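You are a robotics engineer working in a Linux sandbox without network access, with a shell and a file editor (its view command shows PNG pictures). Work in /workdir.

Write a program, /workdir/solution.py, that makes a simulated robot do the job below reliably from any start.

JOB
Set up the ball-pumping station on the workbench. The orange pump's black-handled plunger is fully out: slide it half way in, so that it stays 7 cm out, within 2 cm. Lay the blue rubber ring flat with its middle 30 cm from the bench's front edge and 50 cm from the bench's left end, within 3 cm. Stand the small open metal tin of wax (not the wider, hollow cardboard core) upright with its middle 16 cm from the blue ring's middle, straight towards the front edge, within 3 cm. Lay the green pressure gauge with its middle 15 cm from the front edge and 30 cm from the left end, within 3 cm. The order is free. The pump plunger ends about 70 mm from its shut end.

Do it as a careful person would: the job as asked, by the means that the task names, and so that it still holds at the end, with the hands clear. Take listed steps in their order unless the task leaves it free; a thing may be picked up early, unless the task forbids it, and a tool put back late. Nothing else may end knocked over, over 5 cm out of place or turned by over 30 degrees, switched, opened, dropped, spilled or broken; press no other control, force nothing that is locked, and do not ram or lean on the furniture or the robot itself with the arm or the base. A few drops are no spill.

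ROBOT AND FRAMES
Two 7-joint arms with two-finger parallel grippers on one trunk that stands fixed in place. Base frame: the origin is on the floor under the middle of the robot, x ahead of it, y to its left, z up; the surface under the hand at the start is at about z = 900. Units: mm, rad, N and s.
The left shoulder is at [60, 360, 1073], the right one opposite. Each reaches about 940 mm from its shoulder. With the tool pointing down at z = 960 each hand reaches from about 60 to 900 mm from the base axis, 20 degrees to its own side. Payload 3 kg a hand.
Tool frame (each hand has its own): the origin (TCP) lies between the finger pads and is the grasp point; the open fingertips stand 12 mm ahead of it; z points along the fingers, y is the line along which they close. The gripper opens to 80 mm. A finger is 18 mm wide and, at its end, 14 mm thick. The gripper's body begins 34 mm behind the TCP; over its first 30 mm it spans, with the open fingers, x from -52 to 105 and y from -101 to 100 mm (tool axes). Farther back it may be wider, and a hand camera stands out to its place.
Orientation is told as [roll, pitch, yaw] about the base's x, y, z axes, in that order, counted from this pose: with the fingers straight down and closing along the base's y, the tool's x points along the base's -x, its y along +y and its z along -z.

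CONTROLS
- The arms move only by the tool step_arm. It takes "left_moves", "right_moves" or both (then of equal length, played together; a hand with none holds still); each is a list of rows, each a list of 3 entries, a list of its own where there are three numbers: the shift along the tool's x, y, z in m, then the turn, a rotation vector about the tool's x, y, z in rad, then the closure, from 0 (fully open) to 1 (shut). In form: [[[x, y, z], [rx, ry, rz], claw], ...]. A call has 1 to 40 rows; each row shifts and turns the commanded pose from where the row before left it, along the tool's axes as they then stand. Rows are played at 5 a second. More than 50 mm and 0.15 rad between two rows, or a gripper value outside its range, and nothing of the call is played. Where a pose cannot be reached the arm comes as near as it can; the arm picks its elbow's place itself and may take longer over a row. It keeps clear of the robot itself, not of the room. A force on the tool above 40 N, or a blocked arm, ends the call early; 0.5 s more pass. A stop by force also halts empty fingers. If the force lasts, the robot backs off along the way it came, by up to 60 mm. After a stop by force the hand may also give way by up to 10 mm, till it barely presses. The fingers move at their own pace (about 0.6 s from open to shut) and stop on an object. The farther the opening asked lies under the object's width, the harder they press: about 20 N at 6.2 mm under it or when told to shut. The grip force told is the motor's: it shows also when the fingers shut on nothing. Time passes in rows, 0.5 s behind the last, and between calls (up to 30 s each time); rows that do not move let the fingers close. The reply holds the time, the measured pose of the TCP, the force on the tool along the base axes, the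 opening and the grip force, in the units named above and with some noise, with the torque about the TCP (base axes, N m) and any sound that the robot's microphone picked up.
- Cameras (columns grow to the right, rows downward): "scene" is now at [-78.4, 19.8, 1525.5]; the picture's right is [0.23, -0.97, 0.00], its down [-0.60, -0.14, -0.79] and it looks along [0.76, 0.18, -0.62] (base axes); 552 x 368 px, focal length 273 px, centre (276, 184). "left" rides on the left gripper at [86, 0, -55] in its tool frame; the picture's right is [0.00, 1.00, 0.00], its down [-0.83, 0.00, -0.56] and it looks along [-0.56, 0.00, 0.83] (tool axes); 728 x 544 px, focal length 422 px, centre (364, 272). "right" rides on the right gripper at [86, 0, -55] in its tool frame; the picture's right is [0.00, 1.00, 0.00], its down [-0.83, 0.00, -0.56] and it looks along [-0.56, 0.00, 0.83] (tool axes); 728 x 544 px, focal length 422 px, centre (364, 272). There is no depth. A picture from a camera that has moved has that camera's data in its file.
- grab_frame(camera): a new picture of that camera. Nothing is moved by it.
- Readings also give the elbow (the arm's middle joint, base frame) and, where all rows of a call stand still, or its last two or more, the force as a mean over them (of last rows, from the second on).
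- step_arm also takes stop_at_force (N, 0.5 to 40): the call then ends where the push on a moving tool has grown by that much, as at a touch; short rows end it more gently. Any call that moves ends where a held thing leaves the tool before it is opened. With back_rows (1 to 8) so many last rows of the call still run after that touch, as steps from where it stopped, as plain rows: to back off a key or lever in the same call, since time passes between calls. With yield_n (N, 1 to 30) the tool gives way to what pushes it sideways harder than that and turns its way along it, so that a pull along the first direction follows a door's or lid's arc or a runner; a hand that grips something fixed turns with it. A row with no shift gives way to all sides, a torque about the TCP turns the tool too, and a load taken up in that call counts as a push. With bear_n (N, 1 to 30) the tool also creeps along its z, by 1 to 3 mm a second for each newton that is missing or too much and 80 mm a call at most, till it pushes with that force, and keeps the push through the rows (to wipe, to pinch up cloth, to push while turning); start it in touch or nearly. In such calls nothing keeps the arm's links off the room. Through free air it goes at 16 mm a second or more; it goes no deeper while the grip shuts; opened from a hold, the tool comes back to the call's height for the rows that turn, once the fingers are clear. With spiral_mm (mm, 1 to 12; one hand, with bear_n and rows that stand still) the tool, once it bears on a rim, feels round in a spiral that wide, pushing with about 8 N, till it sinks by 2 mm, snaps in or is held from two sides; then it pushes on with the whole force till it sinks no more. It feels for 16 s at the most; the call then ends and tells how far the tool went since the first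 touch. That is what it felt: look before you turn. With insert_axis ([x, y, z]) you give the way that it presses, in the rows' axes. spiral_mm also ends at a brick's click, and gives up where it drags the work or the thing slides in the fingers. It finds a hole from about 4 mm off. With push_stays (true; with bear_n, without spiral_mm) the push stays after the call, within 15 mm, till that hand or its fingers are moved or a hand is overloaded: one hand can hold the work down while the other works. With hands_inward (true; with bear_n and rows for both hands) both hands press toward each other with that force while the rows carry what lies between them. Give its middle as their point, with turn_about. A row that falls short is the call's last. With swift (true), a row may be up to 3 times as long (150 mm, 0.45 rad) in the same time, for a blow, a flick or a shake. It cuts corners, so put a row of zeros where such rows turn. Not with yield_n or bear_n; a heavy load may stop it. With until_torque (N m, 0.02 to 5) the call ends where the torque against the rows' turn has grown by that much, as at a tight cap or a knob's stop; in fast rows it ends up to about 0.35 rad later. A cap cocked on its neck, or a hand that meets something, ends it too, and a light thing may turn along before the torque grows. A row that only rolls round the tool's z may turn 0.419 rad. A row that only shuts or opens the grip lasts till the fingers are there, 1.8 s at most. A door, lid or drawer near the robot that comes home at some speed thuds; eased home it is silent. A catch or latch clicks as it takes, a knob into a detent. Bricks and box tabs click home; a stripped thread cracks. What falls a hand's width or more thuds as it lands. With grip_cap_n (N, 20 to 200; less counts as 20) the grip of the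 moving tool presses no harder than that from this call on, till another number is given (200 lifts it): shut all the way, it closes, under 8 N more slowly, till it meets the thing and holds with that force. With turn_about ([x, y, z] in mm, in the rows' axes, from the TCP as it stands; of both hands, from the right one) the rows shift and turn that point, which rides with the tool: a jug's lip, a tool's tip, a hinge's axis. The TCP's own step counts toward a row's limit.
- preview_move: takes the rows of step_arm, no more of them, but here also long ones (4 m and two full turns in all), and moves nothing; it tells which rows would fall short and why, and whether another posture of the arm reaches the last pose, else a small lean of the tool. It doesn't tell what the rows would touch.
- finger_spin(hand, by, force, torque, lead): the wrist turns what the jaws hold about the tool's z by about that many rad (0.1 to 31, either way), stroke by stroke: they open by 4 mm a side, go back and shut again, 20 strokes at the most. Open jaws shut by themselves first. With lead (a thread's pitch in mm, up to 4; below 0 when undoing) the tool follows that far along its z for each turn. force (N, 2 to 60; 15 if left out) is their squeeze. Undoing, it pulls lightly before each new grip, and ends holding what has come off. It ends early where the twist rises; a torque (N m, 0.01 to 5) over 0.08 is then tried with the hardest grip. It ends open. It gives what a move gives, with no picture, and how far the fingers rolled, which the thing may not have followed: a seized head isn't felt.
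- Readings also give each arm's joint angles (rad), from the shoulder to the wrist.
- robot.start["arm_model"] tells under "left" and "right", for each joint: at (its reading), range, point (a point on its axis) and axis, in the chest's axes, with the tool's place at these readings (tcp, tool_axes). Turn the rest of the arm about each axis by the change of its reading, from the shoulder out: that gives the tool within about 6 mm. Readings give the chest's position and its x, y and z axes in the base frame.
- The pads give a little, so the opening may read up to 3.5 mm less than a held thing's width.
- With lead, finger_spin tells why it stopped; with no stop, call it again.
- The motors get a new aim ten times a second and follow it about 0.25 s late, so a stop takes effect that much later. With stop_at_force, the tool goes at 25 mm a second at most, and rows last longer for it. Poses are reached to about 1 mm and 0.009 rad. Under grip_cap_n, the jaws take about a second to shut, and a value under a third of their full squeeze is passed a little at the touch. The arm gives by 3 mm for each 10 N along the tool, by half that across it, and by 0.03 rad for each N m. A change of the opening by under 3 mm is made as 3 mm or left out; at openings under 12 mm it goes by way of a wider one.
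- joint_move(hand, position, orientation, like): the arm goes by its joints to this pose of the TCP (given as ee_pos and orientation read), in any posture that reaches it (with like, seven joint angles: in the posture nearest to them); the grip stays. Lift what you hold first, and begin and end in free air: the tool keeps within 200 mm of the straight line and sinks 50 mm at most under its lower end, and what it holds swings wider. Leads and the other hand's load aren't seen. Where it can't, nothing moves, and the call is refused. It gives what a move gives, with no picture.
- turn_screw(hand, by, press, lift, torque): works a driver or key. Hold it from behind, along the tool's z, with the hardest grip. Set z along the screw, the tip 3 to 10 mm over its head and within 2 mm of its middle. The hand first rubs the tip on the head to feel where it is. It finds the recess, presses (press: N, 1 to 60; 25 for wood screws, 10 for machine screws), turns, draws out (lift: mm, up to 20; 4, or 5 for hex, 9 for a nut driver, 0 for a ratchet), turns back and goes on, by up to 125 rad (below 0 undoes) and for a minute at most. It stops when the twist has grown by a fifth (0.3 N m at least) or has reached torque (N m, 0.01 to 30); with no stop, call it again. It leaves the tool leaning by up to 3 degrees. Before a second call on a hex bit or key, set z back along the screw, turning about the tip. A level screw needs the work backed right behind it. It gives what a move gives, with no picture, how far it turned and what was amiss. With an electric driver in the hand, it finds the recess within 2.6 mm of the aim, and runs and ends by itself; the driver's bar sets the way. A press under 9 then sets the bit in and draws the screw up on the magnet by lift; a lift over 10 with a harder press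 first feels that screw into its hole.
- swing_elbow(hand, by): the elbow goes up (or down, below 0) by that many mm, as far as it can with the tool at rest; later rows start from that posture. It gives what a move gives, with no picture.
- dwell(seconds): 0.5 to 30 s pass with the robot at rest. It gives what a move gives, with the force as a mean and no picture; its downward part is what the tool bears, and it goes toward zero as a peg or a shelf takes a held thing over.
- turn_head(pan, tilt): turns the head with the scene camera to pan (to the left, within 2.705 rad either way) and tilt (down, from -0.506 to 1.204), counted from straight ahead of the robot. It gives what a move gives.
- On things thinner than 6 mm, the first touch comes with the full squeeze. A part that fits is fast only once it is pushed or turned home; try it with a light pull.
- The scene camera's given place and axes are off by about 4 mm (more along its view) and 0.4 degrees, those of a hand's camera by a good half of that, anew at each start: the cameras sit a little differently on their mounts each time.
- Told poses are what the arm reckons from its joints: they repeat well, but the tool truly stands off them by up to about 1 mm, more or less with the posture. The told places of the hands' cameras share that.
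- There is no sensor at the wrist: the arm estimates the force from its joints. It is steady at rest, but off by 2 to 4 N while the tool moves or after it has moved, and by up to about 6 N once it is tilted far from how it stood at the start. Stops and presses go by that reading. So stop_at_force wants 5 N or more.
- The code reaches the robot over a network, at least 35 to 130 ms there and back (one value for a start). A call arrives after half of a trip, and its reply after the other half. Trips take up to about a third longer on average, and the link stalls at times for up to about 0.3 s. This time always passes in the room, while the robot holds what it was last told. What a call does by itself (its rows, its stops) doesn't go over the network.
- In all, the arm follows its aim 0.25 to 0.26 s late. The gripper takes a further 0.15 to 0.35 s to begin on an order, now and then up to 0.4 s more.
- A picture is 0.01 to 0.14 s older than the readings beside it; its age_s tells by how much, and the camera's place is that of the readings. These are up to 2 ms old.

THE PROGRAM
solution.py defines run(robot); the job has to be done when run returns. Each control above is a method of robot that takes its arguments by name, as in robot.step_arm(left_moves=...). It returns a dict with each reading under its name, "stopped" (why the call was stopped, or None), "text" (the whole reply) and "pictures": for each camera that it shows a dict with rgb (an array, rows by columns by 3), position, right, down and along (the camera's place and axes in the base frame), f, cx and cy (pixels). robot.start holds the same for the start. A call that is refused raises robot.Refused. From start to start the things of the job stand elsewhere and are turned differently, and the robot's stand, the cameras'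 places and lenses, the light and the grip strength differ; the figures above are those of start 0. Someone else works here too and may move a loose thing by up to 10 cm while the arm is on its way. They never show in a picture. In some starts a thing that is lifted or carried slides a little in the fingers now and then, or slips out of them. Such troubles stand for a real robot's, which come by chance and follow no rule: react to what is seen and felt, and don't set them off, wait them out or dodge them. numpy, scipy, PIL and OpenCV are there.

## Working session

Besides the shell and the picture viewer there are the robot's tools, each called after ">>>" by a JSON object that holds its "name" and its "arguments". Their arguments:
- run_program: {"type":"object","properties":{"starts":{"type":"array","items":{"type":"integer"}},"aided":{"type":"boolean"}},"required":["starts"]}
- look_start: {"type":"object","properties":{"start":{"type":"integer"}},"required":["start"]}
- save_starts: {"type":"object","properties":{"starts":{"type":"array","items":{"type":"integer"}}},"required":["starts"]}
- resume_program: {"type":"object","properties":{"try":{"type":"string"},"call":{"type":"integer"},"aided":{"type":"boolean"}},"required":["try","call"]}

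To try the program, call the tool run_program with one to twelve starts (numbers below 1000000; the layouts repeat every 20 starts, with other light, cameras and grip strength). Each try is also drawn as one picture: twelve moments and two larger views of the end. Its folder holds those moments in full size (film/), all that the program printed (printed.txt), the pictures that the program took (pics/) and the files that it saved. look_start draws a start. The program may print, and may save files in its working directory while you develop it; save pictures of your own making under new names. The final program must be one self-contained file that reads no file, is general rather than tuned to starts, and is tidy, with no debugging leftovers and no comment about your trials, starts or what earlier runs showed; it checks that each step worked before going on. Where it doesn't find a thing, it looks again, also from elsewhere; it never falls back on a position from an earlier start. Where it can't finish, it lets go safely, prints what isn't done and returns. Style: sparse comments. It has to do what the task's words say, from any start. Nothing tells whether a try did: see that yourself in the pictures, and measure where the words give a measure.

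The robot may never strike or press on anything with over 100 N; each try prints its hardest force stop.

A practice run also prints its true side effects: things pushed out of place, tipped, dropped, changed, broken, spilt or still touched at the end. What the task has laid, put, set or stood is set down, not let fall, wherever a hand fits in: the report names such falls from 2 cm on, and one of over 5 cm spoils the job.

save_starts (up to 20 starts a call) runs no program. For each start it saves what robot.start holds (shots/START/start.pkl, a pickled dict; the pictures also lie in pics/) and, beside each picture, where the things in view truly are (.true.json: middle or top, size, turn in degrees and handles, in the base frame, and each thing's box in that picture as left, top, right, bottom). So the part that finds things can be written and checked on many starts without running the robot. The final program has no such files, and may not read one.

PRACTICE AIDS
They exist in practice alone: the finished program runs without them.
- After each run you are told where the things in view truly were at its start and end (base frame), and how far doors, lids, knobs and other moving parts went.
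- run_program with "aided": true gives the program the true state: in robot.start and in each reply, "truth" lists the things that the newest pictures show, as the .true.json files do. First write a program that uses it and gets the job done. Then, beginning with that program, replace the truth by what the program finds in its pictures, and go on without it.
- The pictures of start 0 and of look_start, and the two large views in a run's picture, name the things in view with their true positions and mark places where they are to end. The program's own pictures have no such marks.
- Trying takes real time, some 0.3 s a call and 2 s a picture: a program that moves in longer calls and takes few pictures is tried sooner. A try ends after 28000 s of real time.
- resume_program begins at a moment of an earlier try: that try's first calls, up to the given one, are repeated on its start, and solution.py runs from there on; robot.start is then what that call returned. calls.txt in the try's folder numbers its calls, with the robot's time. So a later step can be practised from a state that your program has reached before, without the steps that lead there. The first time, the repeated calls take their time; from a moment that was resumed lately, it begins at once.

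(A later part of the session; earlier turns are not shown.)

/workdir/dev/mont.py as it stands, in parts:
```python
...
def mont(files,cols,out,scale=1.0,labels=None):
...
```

View /workdir/dev/sc0.png

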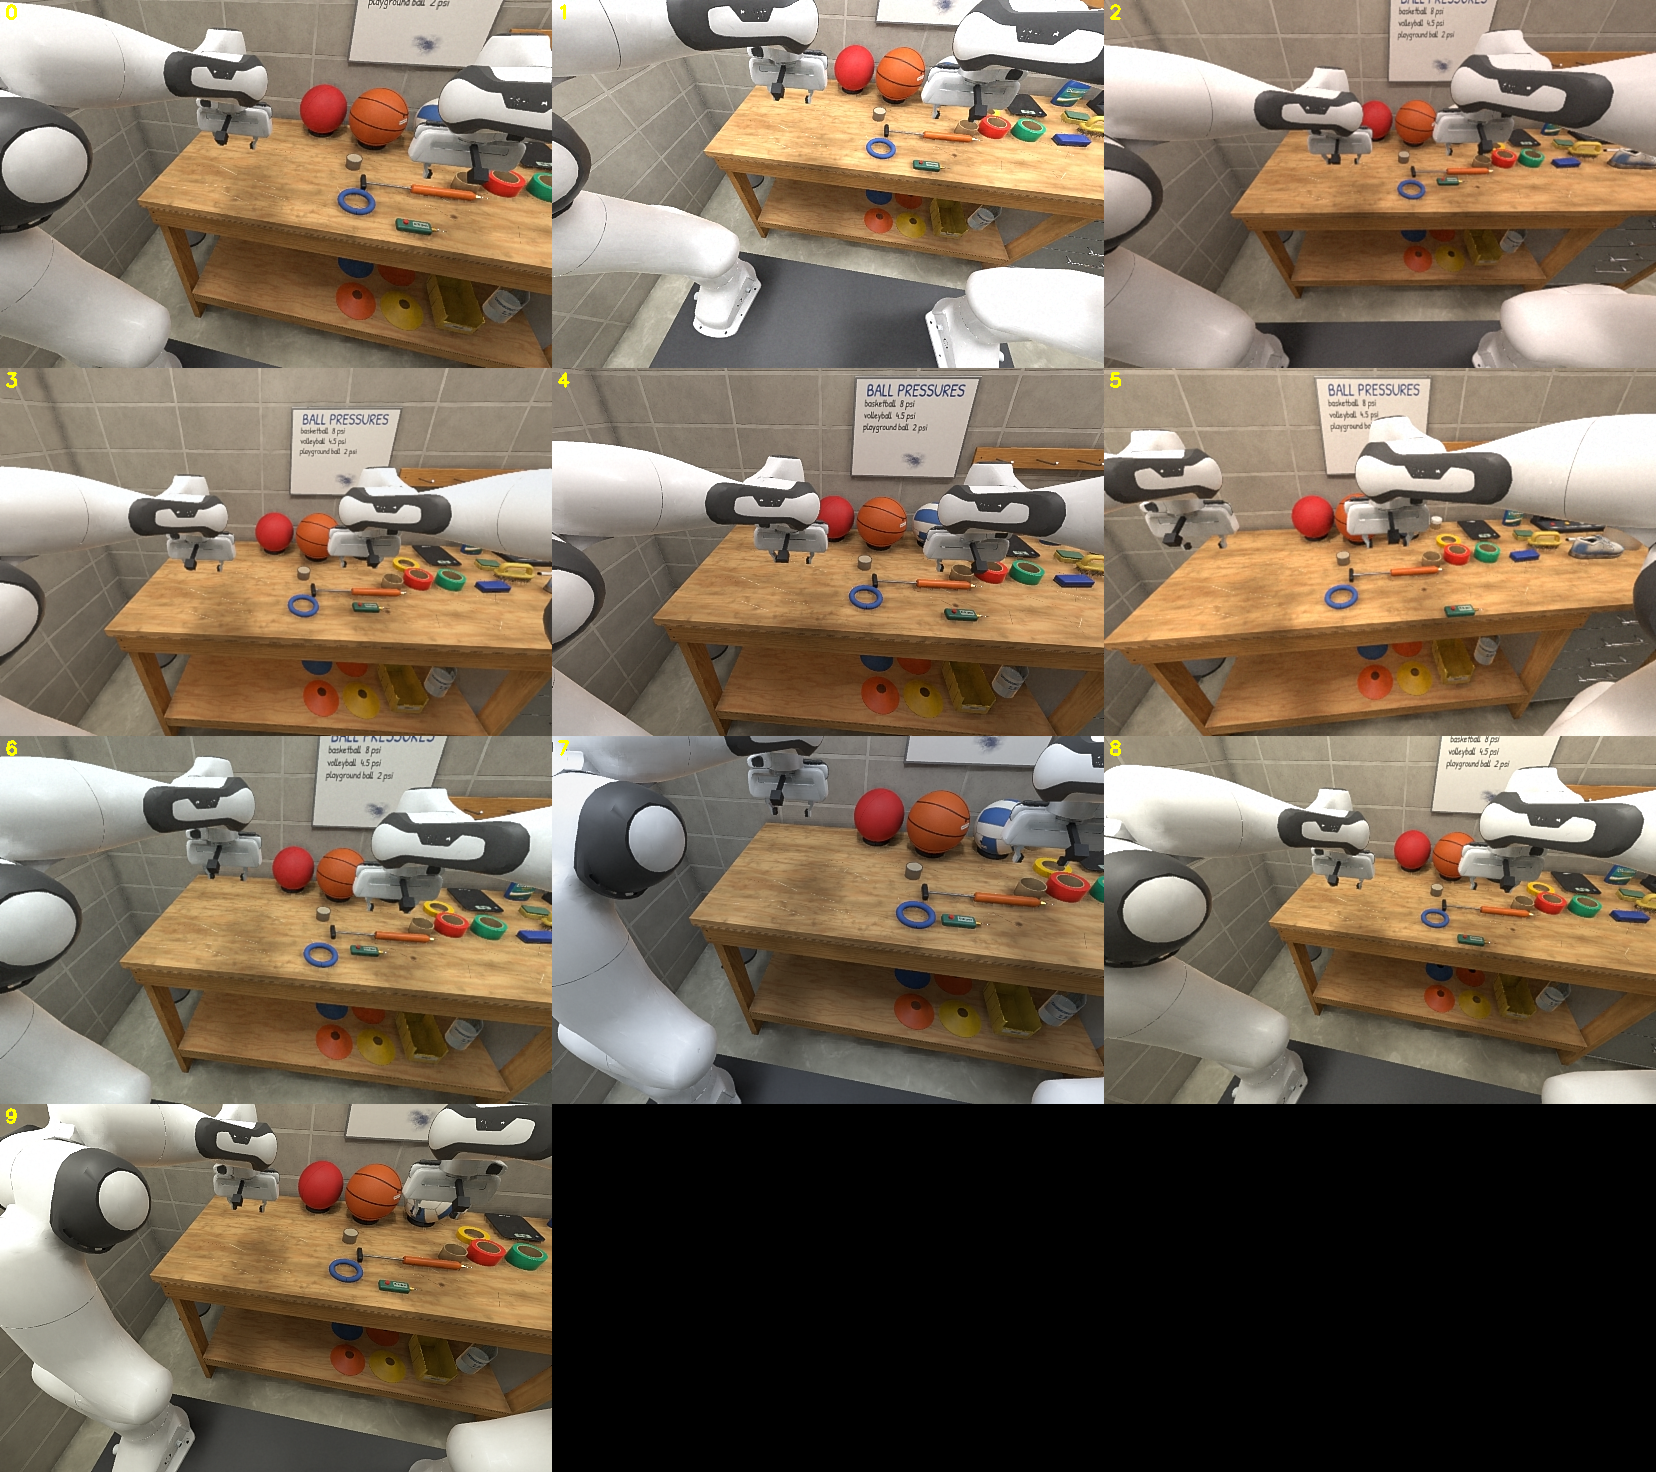

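View /workdir/dev/sc1.png

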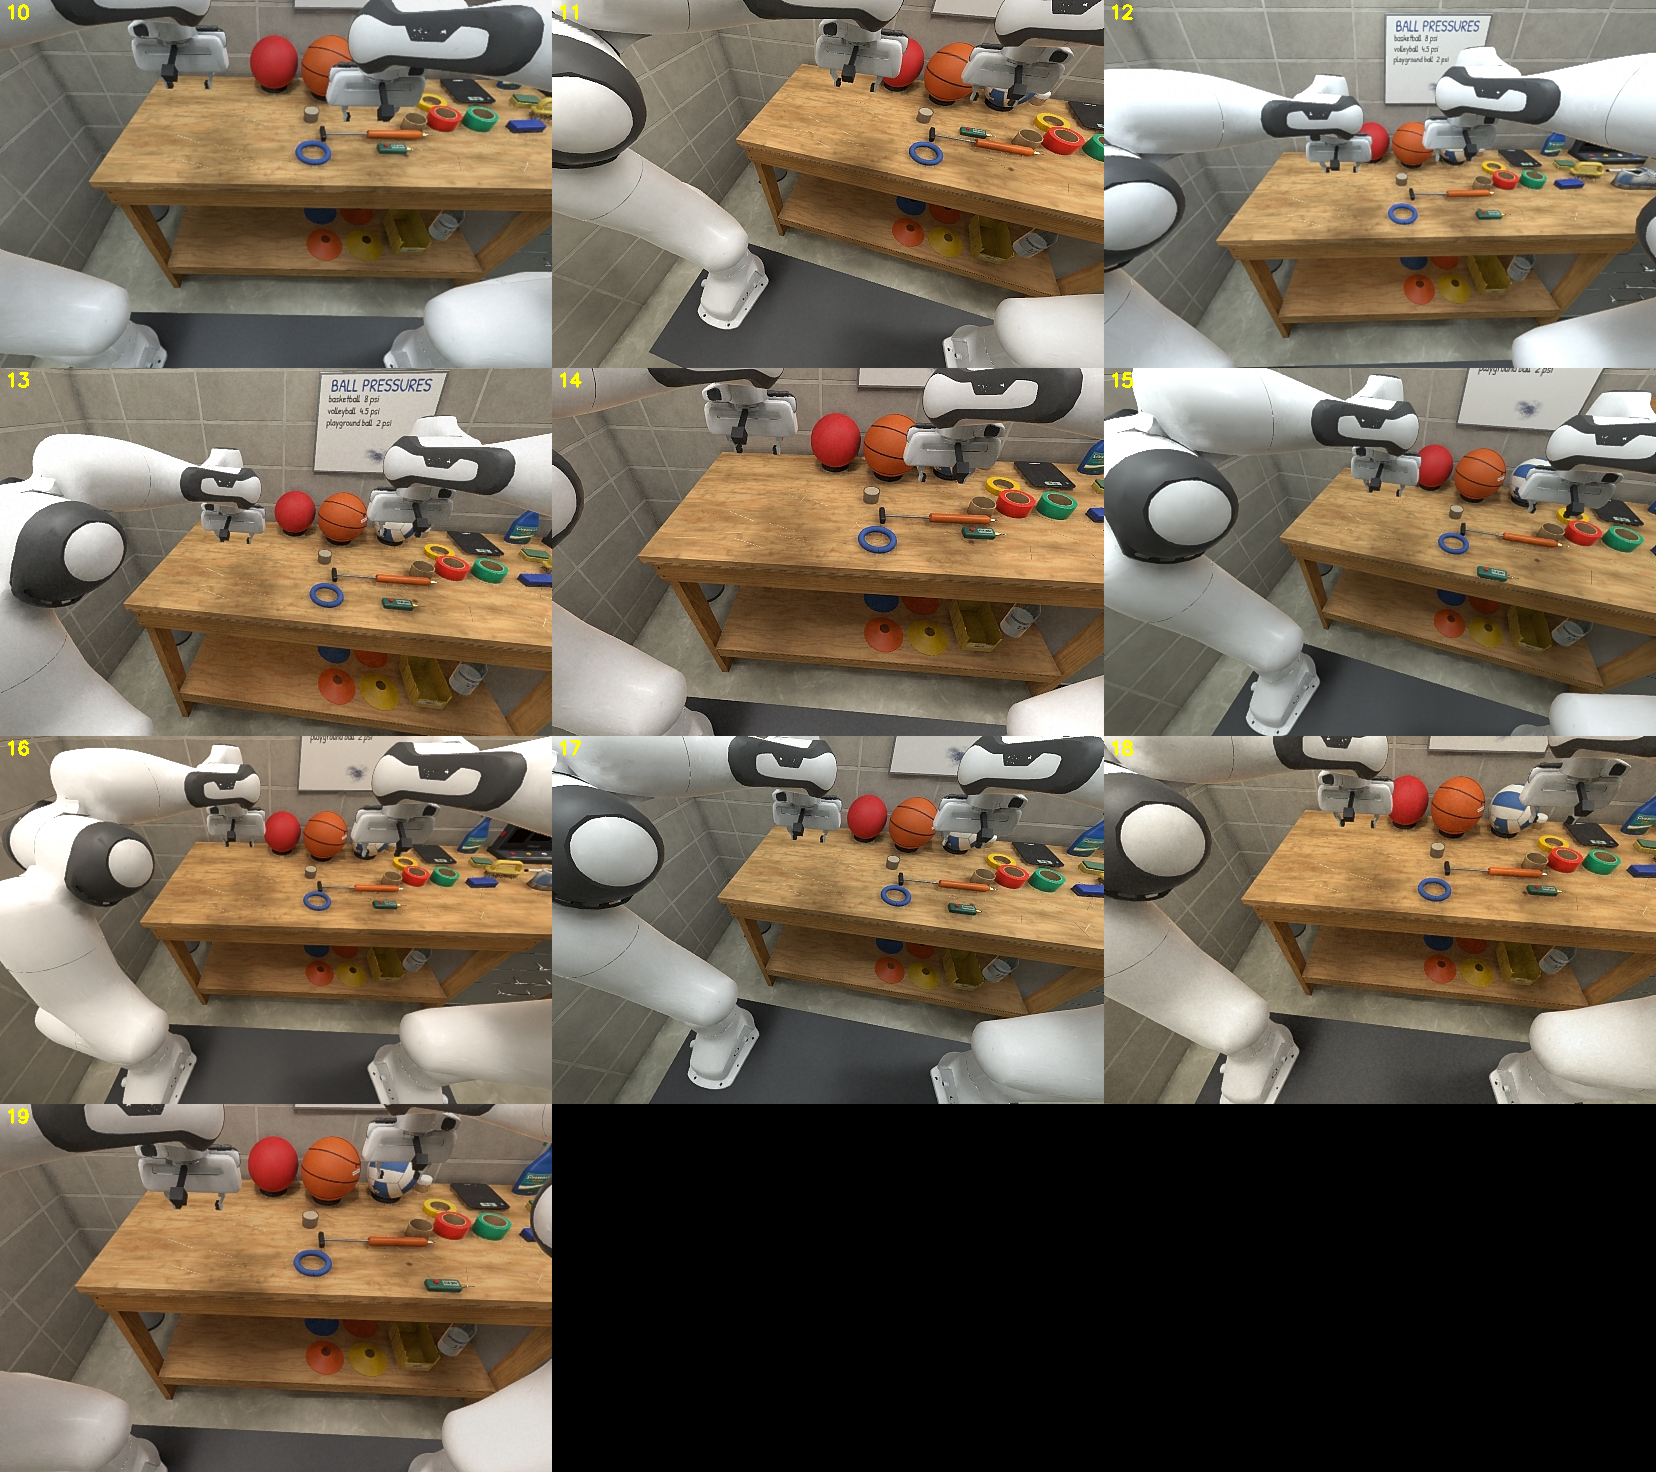

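```bash
cd /workdir; python3 -c "
import json,pickle
for i in range(20):
    s=pickle.load(open(f'shots/{i}/start.pkl','rb'))
    T={t['name']:t for t in json.load(open(f'shots/{i}/pics/000_scene.true.json'))['things']}
    print(i,'L',s['left_ee_pos'],s['left_orientation'],'R',s['right_ee_pos'],s['right_orientation'],s['chest position'],s['head pan, tilt'],s['pictures']['scene']['f'],s['pictures']['left']['f'],s['pictures']['scene']['position'])
    print('    ',' | '.join(f\"{n[:9]} {t.get('centre',t.get('top'))} {t.get('yaw',t.get('now'))}\" for n,t in T.items()))
    print('    ',[t.get('size') for t in T.values()])
"
python3 -c "
from dev.mont import mont
r=range(12)
mont([f'shots/{i}/pics/000_right.png' for i in r],3,f'dev/r.png',0.8,labels=list(r))
mont([f'shots/{i}/pics/000_left.png' for i in r],4,f'dev/l.png',0.5,labels=list(r))
"
```

```text
0 L [548.9, 277.0, 1143.9] [0.0, 0.0, 0.0] R [482.4, -254.1, 1163.5] [0.0, 0.0, 0.0] [0.1, -0.1, 1073.2] [0.227, 0.668] 273.3 421.9 [ -78.4   19.8 1525.5]
     pump plun [750.0, -131.0, 916.0] 140.0 | ball ring [646.0, -92.0, 911.0] -180.0 | free end  [875.0, 335.0, 900.0] -180.0 | open wax  [870.0, -80.0, 921.0] -180.0 | pressure  [565.0, -283.0, 911.0] -180.0 | bleed but [565.0, -236.0, 925.0] -0.0 | ball pump [750.0, -405.0, 916.0] -180.0
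     [None, [126.0, 126.0, 22.0], [720.0, 610.0], [63.0, 63.0, 43.0], [42.0, 145.0, 22.0], None, [33.0, 250.0, 33.0]]
1 L [467.3, 211.8, 1195.8] [0.0, 0.0, -0.002] R [466.8, -237.8, 1186.5] [0.0, 0.0, 0.0] [-0.0, 0.1, 1072.9] [0.171, 0.878] 211.9 421.9 [ -87.7   13.2 1508.7]
     pump plun [750.0, -132.0, 916.0] 140.0 | ball ring [631.0, -93.0, 911.0] 180.0 | free end  [875.0, 335.0, 900.0] 180.0 | open wax  [870.0, -80.0, 921.0] 180.0 | pressure  [555.0, -293.0, 911.0] 180.0 | bleed but [555.0, -245.0, 925.0] -0.0 | ball pump [750.0, -405.0, 916.0] 180.0
     [None, [126.0, 126.0, 22.0], [720.0, 610.0], [63.0, 63.0, 43.0], [42.0, 145.0, 22.0], None, [33.0, 250.0, 33.0]]
2 L [523.6, 125.1, 1131.8] [0.0, 0.0, 0.0] R [452.0, -251.3, 1210.0] [0.0, 0.0, 0.0] [-0.1, -0.1, 1073.0] [-0.005, 0.689] 210.2 421.9 [-7.7700e+01 -4.0000e-01  1.5242e+03]
     pump plun [750.0, -181.0, 916.0] 140.0 | ball ring [626.0, -142.0, 911.0] -180.0 | free end  [875.0, 285.0, 900.0] -180.0 | open wax  [870.0, -130.0, 921.0] -180.0 | pressure  [678.0, -340.0, 911.0] -180.0 | bleed but [678.0, -293.0, 925.0] -0.0
     [None, [126.0, 126.0, 22.0], [720.0, 610.0], [63.0, 63.0, 43.0], [42.0, 145.0, 22.0], None]
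3 L [549.8, 262.4, 1146.3] [0.0, 0.0, -0.002] R [558.1, -220.0, 1169.3] [0.0, 0.0, 0.0] [0.0, -0.0, 1073.0] [0.049, 0.496] 233.7 421.9 [ -71.9    4.5 1541.7]
     pump plun [750.0, -132.0, 916.0] 140.0 | ball ring [656.0, -68.0, 911.0] 180.0 | free end  [875.0, 335.0, 900.0] 180.0 | open wax  [870.0, -80.0, 921.0] 180.0 | pressure  [656.0, -337.0, 911.0] 180.0 | bleed but [656.0, -289.0, 925.0] -0.0 | ball pump [750.0, -405.0, 916.0] 180.0 | empty tap [810.0, -470.0, 925.0] 180.0
     [None, [126.0, 126.0, 22.0], [720.0, 610.0], [63.0, 63.0, 43.0], [42.0, 145.0, 22.0], None, [33.0, 250.0, 33.0], [82.0, 82.0, 50.0]]
4 L [537.1, 158.4, 1142.0] [0.0, 0.0, -0.002] R [536.2, -306.2, 1138.7] [0.0, 0.0, 0.0] [0.1, 0.1, 1073.0] [0.08, 0.539] 255.0 421.9 [ -73.1    7.3 1537.6]
     pump plun [750.0, -131.0, 916.0] 140.0 | ball ring [658.0, -76.0, 911.0] -180.0 | free end  [875.0, 335.0, 900.0] -180.0 | open wax  [870.0, -80.0, 921.0] -180.0 | pressure  [592.0, -416.0, 911.0] -180.0 | bleed but [592.0, -369.0, 925.0] -0.0 | ball pump [750.0, -405.0, 916.0] 180.0 | empty tap [810.0, -470.0, 925.0] -180.0
     [None, [126.0, 126.0, 22.0], [720.0, 610.0], [63.0, 63.0, 43.0], [42.0, 145.0, 22.0], None, [33.0, 250.0, 33.0], [82.0, 82.0, 50.0]]
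5 L [558.5, 417.6, 1195.4] [0.0, 0.0, -0.002] R [478.5, -82.3, 1219.0] [0.0, -0.002, -0.002] [0.1, -0.1, 1073.0] [-0.089, 0.56] 244.9 421.9 [ -73.8   -8.  1535.6]
     pump plun [750.0, 18.0, 916.0] 140.0 | ball ring [630.0, 70.0, 911.0] 180.0 | free end  [875.0, 485.0, 900.0] 180.0 | open wax  [870.0, 70.0, 921.0] 180.0 | pressure  [515.0, -363.0, 911.0] 180.0 | bleed but [515.0, -315.0, 925.0] -0.0 | ball pump [750.0, -255.0, 916.0] 180.0
     [None, [126.0, 126.0, 22.0], [720.0, 610.0], [63.0, 63.0, 43.0], [42.0, 145.0, 22.0], None, [33.0, 250.0, 33.0]]
6 L [567.0, 233.7, 1226.1] [0.0, 0.0, -0.002] R [524.8, -215.9, 1178.3] [0.0, 0.0, -0.002] [-0.0, -0.1, 1073.0] [0.129, 0.604] 249.3 421.9 [ -75.5   11.5 1531.7]
     pump plun [750.0, -132.0, 916.0] 140.0 | ball ring [615.0, -65.0, 911.0] 180.0 | free end  [875.0, 335.0, 900.0] 180.0 | open wax  [870.0, -80.0, 921.0] 180.0 | pressure  [655.0, -248.0, 911.0] 180.0 | bleed but [655.0, -200.0, 925.0] -0.0 | ball pump [750.0, -405.0, 916.0] 180.0
     [None, [126.0, 126.0, 22.0], [720.0, 610.0], [63.0, 63.0, 43.0], [42.0, 145.0, 22.0], None, [33.0, 250.0, 33.0]]
7 L [638.9, 257.9, 1220.0] [0.0, 0.0, 0.0] R [555.9, -352.4, 1179.6] [0.0, 0.0, 0.0] [-0.1, 0.0, 1073.1] [0.188, 0.744] 279.9 421.9 [ -81.3   15.7 1519.6]
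     pump plun [750.0, -181.0, 916.0] 140.0 | ball ring [630.0, -130.0, 911.0] -180.0 | free end  [875.0, 285.0, 900.0] -180.0 | open wax  [870.0, -130.0, 921.0] -180.0 | pressure  [619.0, -282.0, 911.0] -180.0 | bleed but [619.0, -235.0, 925.0] -0.0 | ball pump [750.0, -455.0, 916.0] -180.0 | empty tap [810.0, -520.0, 925.0] -180.0
     [None, [126.0, 126.0, 22.0], [720.0, 610.0], [63.0, 63.0, 43.0], [42.0, 145.0, 22.0], None, [33.0, 250.0, 33.0], [82.0, 82.0, 50.0]]
8 L [532.9, 257.8, 1143.9] [0.0, 0.002, 0.0] R [514.4, -192.4, 1195.6] [0.0, 0.0, 0.0] [-0.0, 0.1, 1073.1] [0.195, 0.693] 219.6 421.9 [ -79.5   16.8 1523.9]
     pump plun [800.0, -132.0, 916.0] 140.0 | ball ring [702.0, -75.0, 911.0] 180.0 | free end  [925.0, 335.0, 900.0] 180.0 | open wax  [920.0, -80.0, 921.0] 180.0 | pressure  [588.0, -237.0, 911.0] 180.0 | bleed but [588.0, -189.0, 925.0] -0.0 | ball pump [800.0, -405.0, 916.0] 180.0
     [None, [126.0, 126.0, 22.0], [720.0, 610.0], [63.0, 63.0, 43.0], [42.0, 145.0, 22.0], None, [33.0, 250.0, 33.0]]
9 L [648.3, 244.9, 1128.7] [0.0, 0.0, 0.0] R [602.6, -294.7, 1189.4] [0.0, 0.002, 0.0] [-0.1, -0.1, 1073.0] [0.19, 0.792] 246.9 421.9 [ -83.6   15.5 1515.6]
     pump plun [750.0, -182.0, 916.0] 140.0 | ball ring [652.0, -112.0, 911.0] 180.0 | free end  [875.0, 285.0, 900.0] 180.0 | open wax  [870.0, -130.0, 921.0] 180.0 | pressure  [595.0, -298.0, 911.0] 180.0 | bleed but [595.0, -250.0, 925.0] -0.0 | ball pump [750.0, -455.0, 916.0] 180.0 | empty tap [810.0, -520.0, 925.0] 180.0
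     [None, [126.0, 126.0, 22.0], [720.0, 610.0], [63.0, 63.0, 43.0], [42.0, 145.0, 22.0], None, [33.0, 250.0, 33.0], [82.0, 82.0, 50.0]]
10 L [533.4, 218.6, 1213.0] [0.0, 0.0, 0.0] R [473.5, -207.7, 1166.3] [0.0, 0.0, 0.0] [0.0, -0.2, 1072.9] [0.016, 0.806] 269.5 421.9 [-8.2900e+01  1.3000e+00  1.5144e+03]
     pump plun [750.0, -181.0, 916.0] 140.0 | ball ring [646.0, -122.0, 911.0] -180.0 | free end  [875.0, 285.0, 900.0] -180.0 | open wax  [870.0, -130.0, 921.0] -180.0 | pressure  [672.0, -425.0, 911.0] -180.0 | bleed but [672.0, -378.0, 925.0] -0.0 | ball pump [750.0, -455.0, 916.0] -180.0
     [None, [126.0, 126.0, 22.0], [720.0, 610.0], [63.0, 63.0, 43.0], [42.0, 145.0, 22.0], None, [33.0, 250.0, 33.0]]
11 L [470.2, 120.1, 1220.2] [0.0, 0.0, 0.0] R [583.1, -239.7, 1180.3] [0.0, 0.0, -0.002] [0.0, -0.2, 1073.1] [0.298, 0.881] 227.8 421.9 [ -90.    22.8 1508.5]
     pump plun [750.0, -182.0, 916.0] 140.0 | ball ring [633.0, -147.0, 911.0] 180.0 | free end  [875.0, 285.0, 900.0] 180.0 | open wax  [870.0, -130.0, 921.0] 180.0 | pressure  [821.0, -353.0, 911.0] 180.0 | bleed but [821.0, -305.0, 925.0] -0.0 | ball pump [750.0, -455.0, 916.0] 180.0 | empty tap [810.0, -520.0, 925.0] 180.0
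     [None, [126.0, 126.0, 22.0], [720.0, 610.0], [63.0, 63.0, 43.0], [42.0, 145.0, 22.0], None, [33.0, 250.0, 33.0], [82.0, 82.0, 50.0]]
12 L [560.4, 116.1, 1165.6] [0.0, 0.0, 0.001] R [517.5, -238.9, 1226.7] [0.0, 0.0, -0.004] [-0.2, 0.1, 1073.0] [-0.026, 0.593] 222.2 421.9 [ -74.4   -2.3 1532.7]
     pump plun [750.0, -182.0, 916.0] 140.0 | ball ring [622.0, -110.0, 911.0] 180.0 | free end  [875.0, 285.0, 900.0] 180.0 | open wax  [870.0, -130.0, 921.0] 180.0 | pressure  [605.0, -491.0, 911.0] 180.0 | bleed but [605.0, -443.0, 925.0] -0.0 | ball pump [750.0, -455.0, 916.0] 180.0
     [None, [126.0, 126.0, 22.0], [720.0, 610.0], [63.0, 63.0, 43.0], [42.0, 145.0, 22.0], None, [33.0, 250.0, 33.0]]
13 L [615.2, 242.6, 1132.1] [0.0, 0.0, 0.002] R [577.4, -253.1, 1211.9] [0.0, 0.0, 0.0] [-0.0, -0.0, 1072.8] [0.131, 0.559] 247.8 421.9 [ -74.2   11.9 1535.7]
     pump plun [750.0, -132.0, 916.0] 140.0 | ball ring [630.0, -80.0, 911.0] 180.0 | free end  [875.0, 335.0, 900.0] 180.0 | open wax  [870.0, -80.0, 921.0] 180.0 | pressure  [613.0, -349.0, 911.0] 180.0 | bleed but [613.0, -301.0, 925.0] -0.0 | ball pump [750.0, -405.0, 916.0] 180.0 | empty tap [810.0, -470.0, 925.0] 180.0
     [None, [126.0, 126.0, 22.0], [720.0, 610.0], [63.0, 63.0, 43.0], [42.0, 145.0, 22.0], None, [33.0, 250.0, 33.0], [82.0, 82.0, 50.0]]
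14 L [572.7, 232.5, 1224.8] [0.0, 0.0, 0.0] R [567.5, -218.7, 1169.7] [0.0, 0.0, 0.0] [0.0, 0.0, 1073.1] [0.087, 0.761] 283.9 421.9 [ -81.     7.3 1518.2]
     pump plun [750.0, -131.0, 916.0] 140.0 | ball ring [626.0, -94.0, 911.0] -180.0 | free end  [875.0, 335.0, 900.0] -180.0 | open wax  [870.0, -80.0, 921.0] -180.0 | pressure  [683.0, -450.0, 911.0] -180.0 | bleed but [683.0, -403.0, 925.0] -0.0 | ball pump [750.0, -405.0, 916.0] -180.0 | empty tap [810.0, -470.0, 925.0] -180.0
     [None, [126.0, 126.0, 22.0], [720.0, 610.0], [63.0, 63.0, 43.0], [42.0, 145.0, 22.0], None, [33.0, 250.0, 33.0], [82.0, 82.0, 50.0]]
15 L [527.0, 186.1, 1176.9] [0.0, 0.0, 0.002] R [566.4, -299.7, 1161.5] [0.0, 0.0, 0.0] [0.0, -0.1, 1073.0] [0.281, 0.766] 220.0 421.9 [ -84.2   23.  1517.7]
     pump plun [750.0, -131.0, 916.0] 140.0 | ball ring [652.0, -80.0, 911.0] -180.0 | free end  [875.0, 335.0, 900.0] -180.0 | open wax  [870.0, -80.0, 921.0] -180.0 | pressure  [521.0, -243.0, 911.0] -180.0 | bleed but [521.0, -196.0, 925.0] -0.0 | ball pump [750.0, -405.0, 916.0] -180.0 | empty tap [810.0, -470.0, 925.0] -180.0
     [None, [126.0, 126.0, 22.0], [720.0, 610.0], [63.0, 63.0, 43.0], [42.0, 145.0, 22.0], None, [33.0, 250.0, 33.0], [82.0, 82.0, 50.0]]
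16 L [671.1, 179.2, 1164.8] [0.0, 0.0, 0.0] R [512.6, -280.9, 1220.2] [-0.002, 0.0, 0.0] [-0.0, -0.1, 1073.0] [0.045, 0.784] 208.3 421.9 [ -81.8    3.7 1516.3]
     pump plun [751.0, -182.0, 916.0] 140.0 | ball ring [653.0, -145.0, 911.0] -180.0 | free end  [875.0, 285.0, 900.0] -180.0 | open wax  [870.0, -130.0, 921.0] -180.0 | pressure  [637.0, -462.0, 911.0] -180.0 | bleed but [637.0, -415.0, 925.0] -0.0 | ball pump [750.0, -455.0, 916.0] 180.0
     [None, [126.0, 126.0, 22.0], [720.0, 610.0], [63.0, 63.0, 43.0], [42.0, 145.0, 22.0], None, [33.0, 250.0, 33.0]]
17 L [550.8, 195.8, 1179.2] [0.0, -0.002, 0.0] R [579.2, -273.3, 1190.4] [-0.005, 0.0, 0.005] [-0.2, -0.0, 1073.0] [0.192, 0.829] 214.8 421.9 [ -85.4   15.3 1512.5]
     pump plun [750.0, -181.0, 916.0] 140.0 | ball ring [638.0, -142.0, 911.0] -180.0 | free end  [875.0, 285.0, 900.0] -180.0 | open wax  [870.0, -130.0, 921.0] -180.0 | pressure  [603.0, -419.0, 911.0] -180.0 | bleed but [603.0, -372.0, 925.0] -0.0 | ball pump [750.0, -455.0, 916.0] -180.0 | empty tap [810.0, -520.0, 925.0] -180.0
     [None, [126.0, 126.0, 22.0], [720.0, 610.0], [63.0, 63.0, 43.0], [42.0, 145.0, 22.0], None, [33.0, 250.0, 33.0], [82.0, 82.0, 50.0]]
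18 L [585.5, 156.5, 1173.3] [0.0, -0.002, 0.0] R [587.9, -370.2, 1211.9] [0.0, 0.0, 0.0] [0.0, -0.1, 1073.1] [0.108, 0.848] 239.0 421.9 [ -85.3    8.6 1511.2]
     pump plun [750.0, -181.0, 916.0] 140.0 | ball ring [621.0, -111.0, 911.0] -180.0 | free end  [875.0, 285.0, 900.0] -180.0 | open wax  [870.0, -130.0, 921.0] -180.0 | pressure  [657.0, -531.0, 911.0] -180.0 | bleed but [657.0, -484.0, 925.0] -0.0 | ball pump [750.0, -455.0, 916.0] -180.0 | empty tap [810.0, -520.0, 925.0] -180.0
     [None, [126.0, 126.0, 22.0], [720.0, 610.0], [63.0, 63.0, 43.0], [42.0, 145.0, 22.0], None, [33.0, 250.0, 33.0], [82.0, 82.0, 50.0]]
19 L [485.0, 206.6, 1195.3] [0.0, 0.0, 0.0] R [643.1, -273.6, 1202.6] [0.0, 0.0, -0.002] [-0.1, -0.0, 1073.0] [0.049, 0.805] 284.1 421.9 [ -82.8    4.  1514.6]
     pump plun [750.0, -132.0, 916.0] 140.0 | ball ring [630.0, -80.0, 911.0] 180.0 | free end  [875.0, 335.0, 900.0] 180.0 | open wax  [870.0, -80.0, 921.0] 180.0 | pressure  [542.0, -489.0, 911.0] 180.0 | ball pump [750.0, -405.0, 916.0] 180.0 | empty tap [810.0, -470.0, 925.0] 180.0
     [None, [126.0, 126.0, 22.0], [720.0, 610.0], [63.0, 63.0, 43.0], [42.0, 145.0, 22.0], [33.0, 250.0, 33.0], [82.0, 82.0, 50.0]]
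```

View /workdir/dev/r.png

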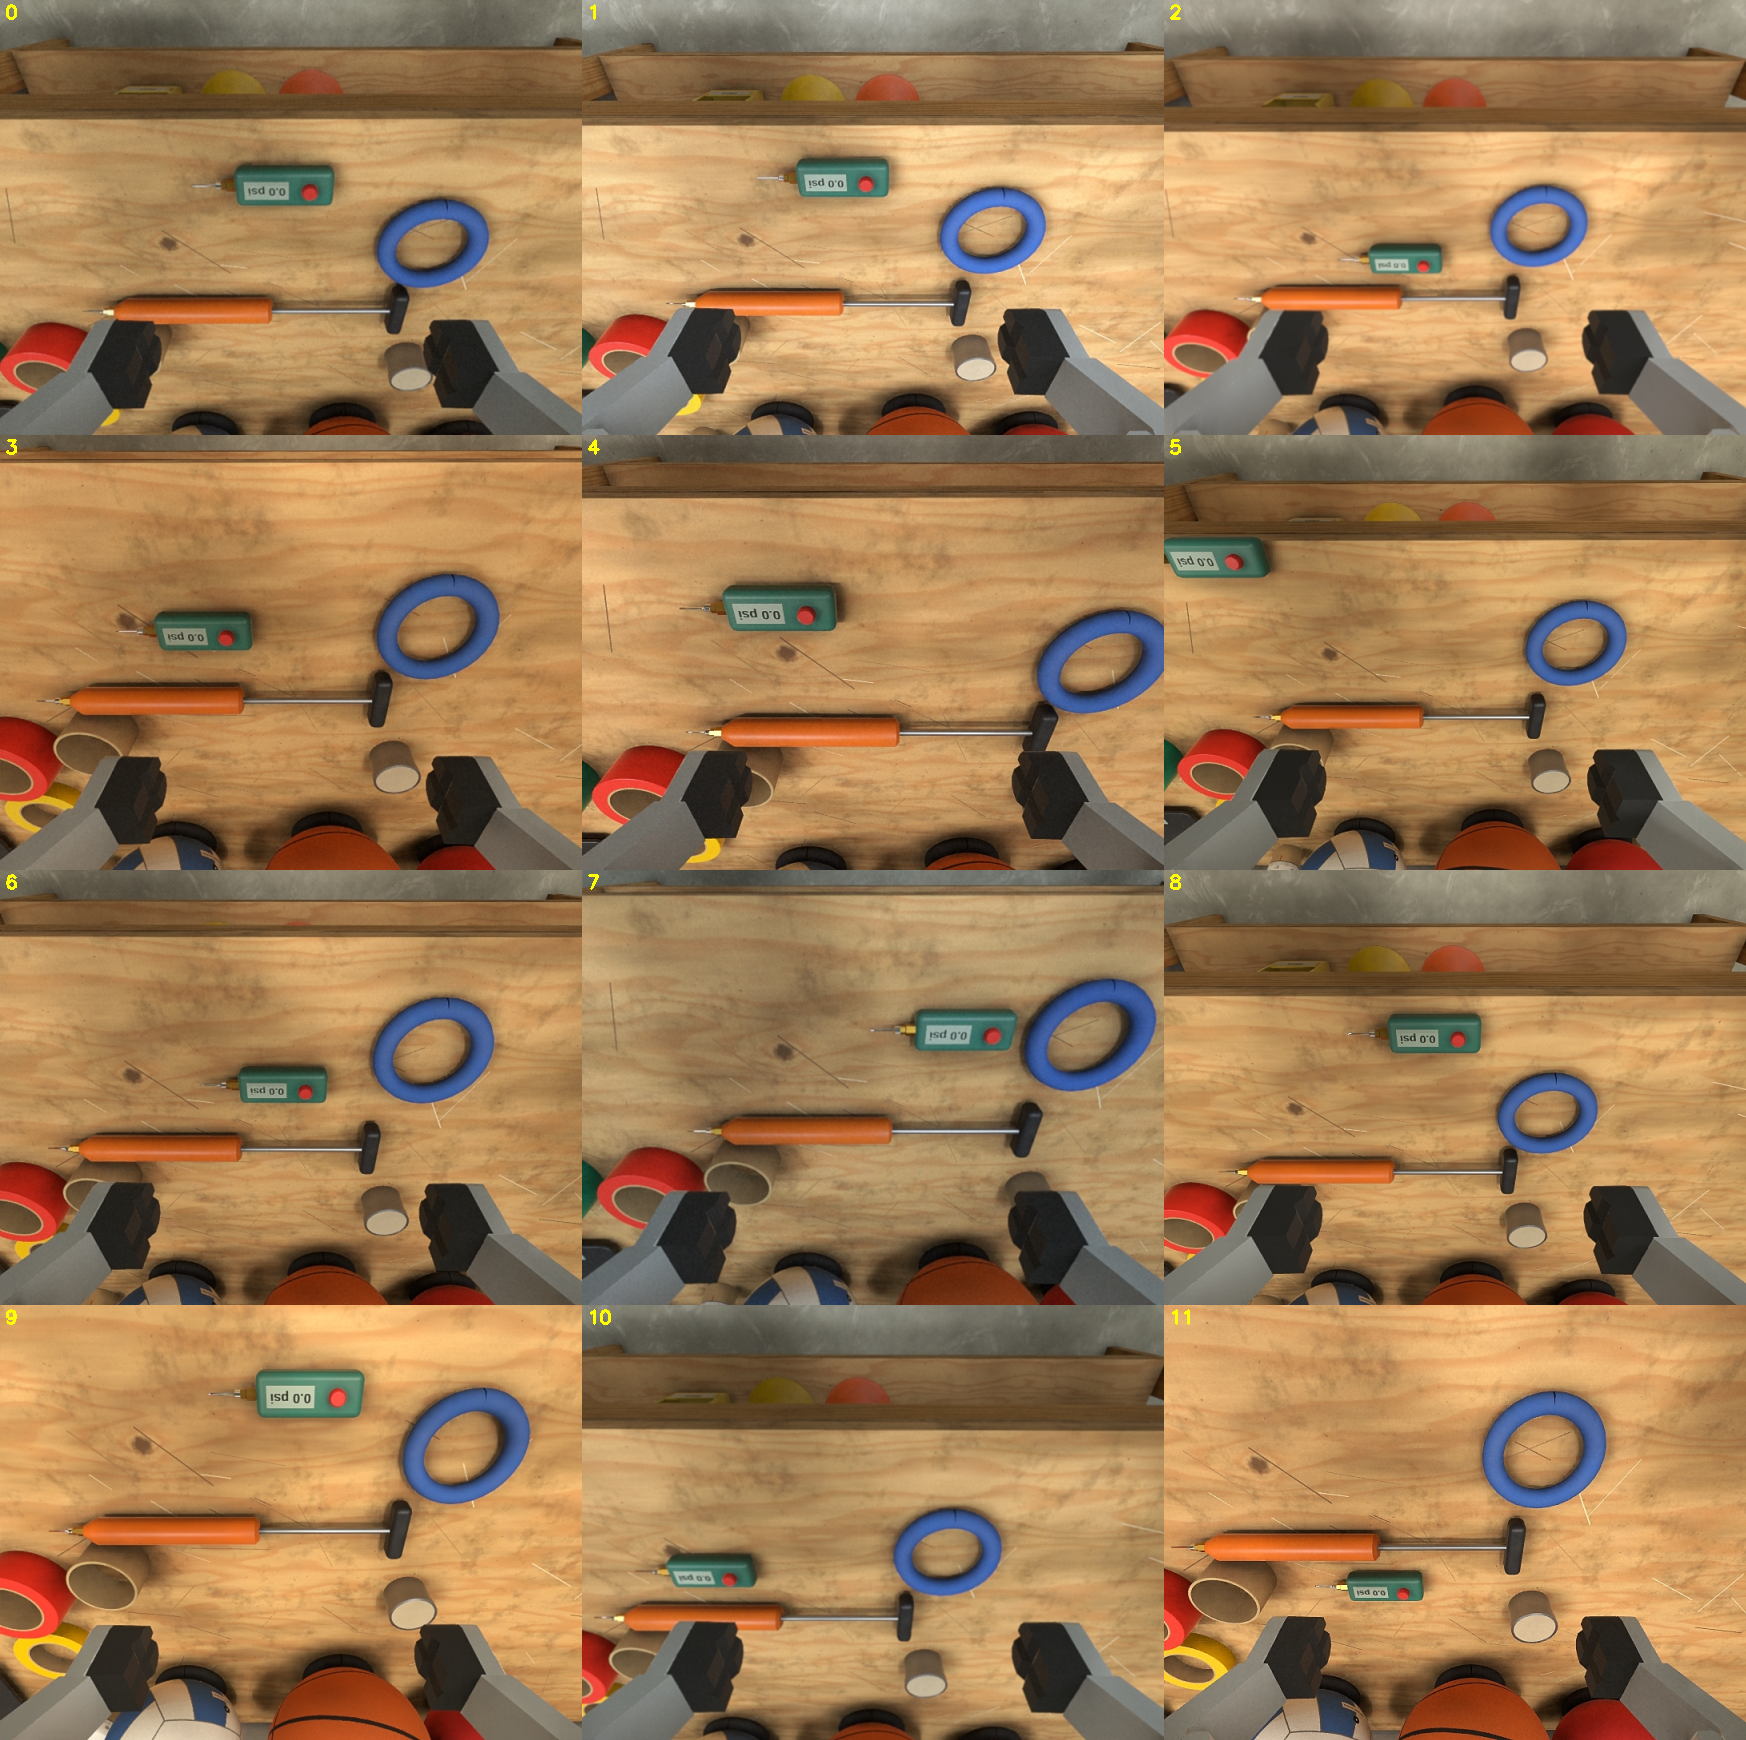

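View /workdir/dev/l.png

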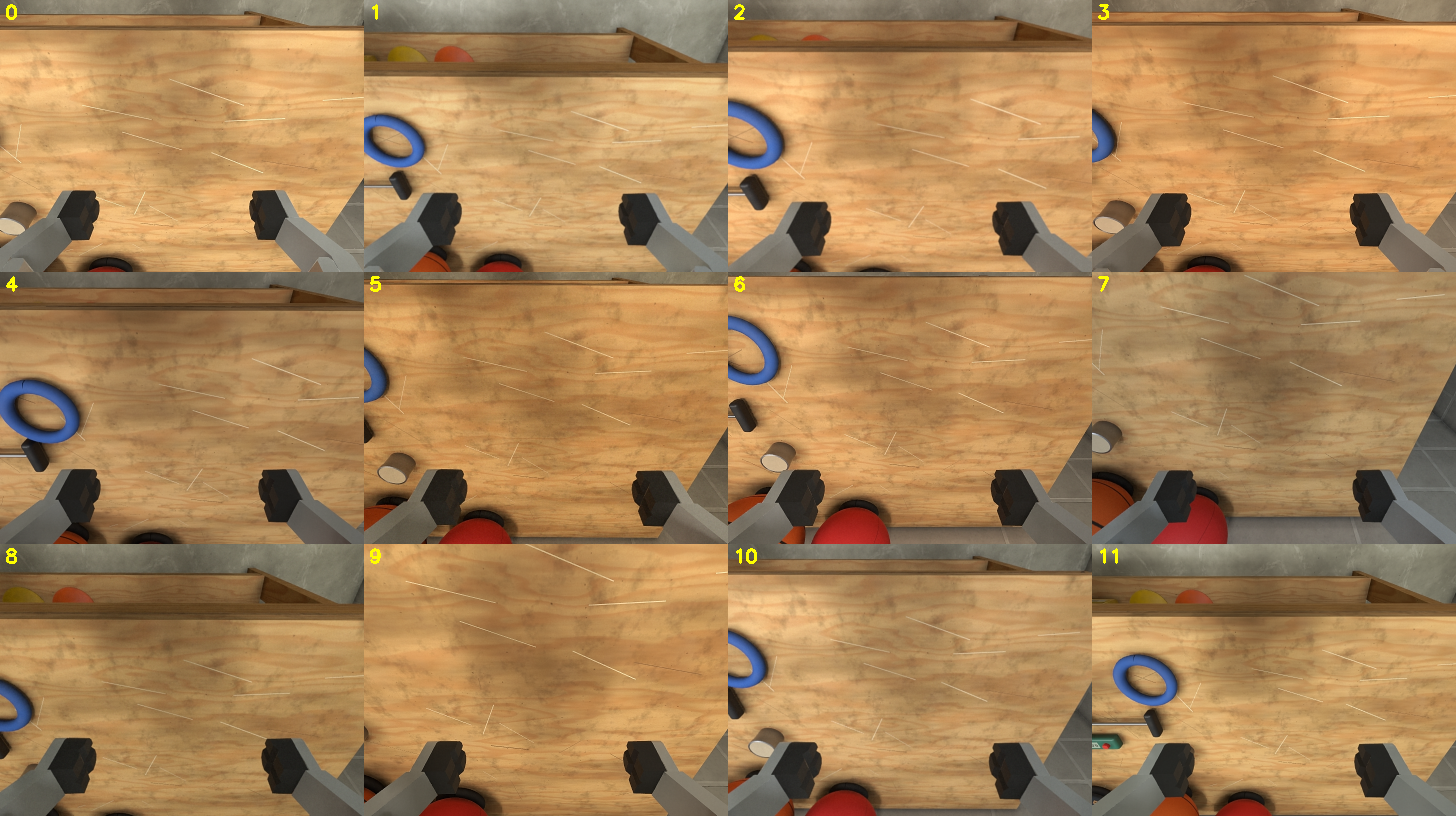

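>>> {"name": "look_start", "arguments": {"start": 8}}

```text
t: 0.0
left_ee_pos: [532.9, 257.8, 1143.9]
left_orientation: [0.0, 0.002, 0.0]
left_contact_force: [0.0, 0.0, 0.0]
left_wrist_torque: [0.0, 0.0, 0.0]
left_width: 80.0
left_grasp_force: 0.1
left_joint angles: [0.117, -0.237, 0.089, 2.143, 0.023, 1.237, 0.194]
left_elbow: [65.1, 351.9, 1399.0]
right_ee_pos: [514.4, -192.4, 1195.6]
right_orientation: [0.0, 0.0, 0.0]
right_contact_force: [0.0, 0.0, 0.0]
right_wrist_torque: [0.0, 0.0, 0.0]
right_width: 80.0
right_grasp_force: 0.0
right_joint angles: [0.187, -0.248, 0.148, 2.019, 0.037, 1.368, 0.323]
right_elbow: [58.9, -348.0, 1399.1]
chest position: [-0.0, 0.1, 1073.1]
chest axes: [[1.0, -0.0004, 0.0], [0.0004, 1.0, 0.0], [0.0, 0.0, 1.0]]
head pan, tilt: [0.195, 0.693]
pictures: runs/002_start8/pics/000_scene.png, runs/002_start8/pics/000_right.png, runs/002_start8/pics/000_left.png
```

>>> {"name": "look_start", "arguments": {"start": 5}}

```text
t: 0.0
left_ee_pos: [558.5, 417.6, 1195.4]
left_orientation: [0.0, 0.0, -0.002]
left_contact_force: [0.0, 0.0, 0.0]
left_wrist_torque: [0.0, 0.0, 0.0]
left_width: 80.1
left_grasp_force: 0.1
left_joint angles: [-0.087, -0.192, -0.026, 1.965, -0.005, 1.368, -0.112]
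left_elbow: [81.2, 363.8, 1399.0]
right_ee_pos: [478.5, -82.3, 1219.0]
right_orientation: [0.0, -0.002, -0.002]
right_contact_force: [0.0, 0.0, 0.0]
right_wrist_torque: [0.0, 0.0, 0.0]
right_width: 80.1
right_grasp_force: 0.0
right_joint angles: [0.48, -0.188, 0.096, 1.901, 0.017, 1.428, 0.574]
right_elbow: [75.0, -342.9, 1399.0]
chest position: [0.1, -0.1, 1073.0]
chest axes: [[1.0, -0.0004, 0.0], [0.0004, 1.0, 0.0], [0.0, 0.0, 1.0]]
head pan, tilt: [-0.089, 0.56]
pictures: runs/003_start5/pics/000_scene.png, runs/003_start5/pics/000_right.png, runs/003_start5/pics/000_left.png
```

```bash
cd /workdir; python3 -c "
from dev.mont import mont
import cv2
mont([cv2.imread(f)[180:460,100:728] for f in ['start0/pics/000_left.png','runs/002_start8/pics/000_left.png','runs/003_start5/pics/000_left.png']],1,'dev/a.png',1.7)
"
```

```text
(no output)
```

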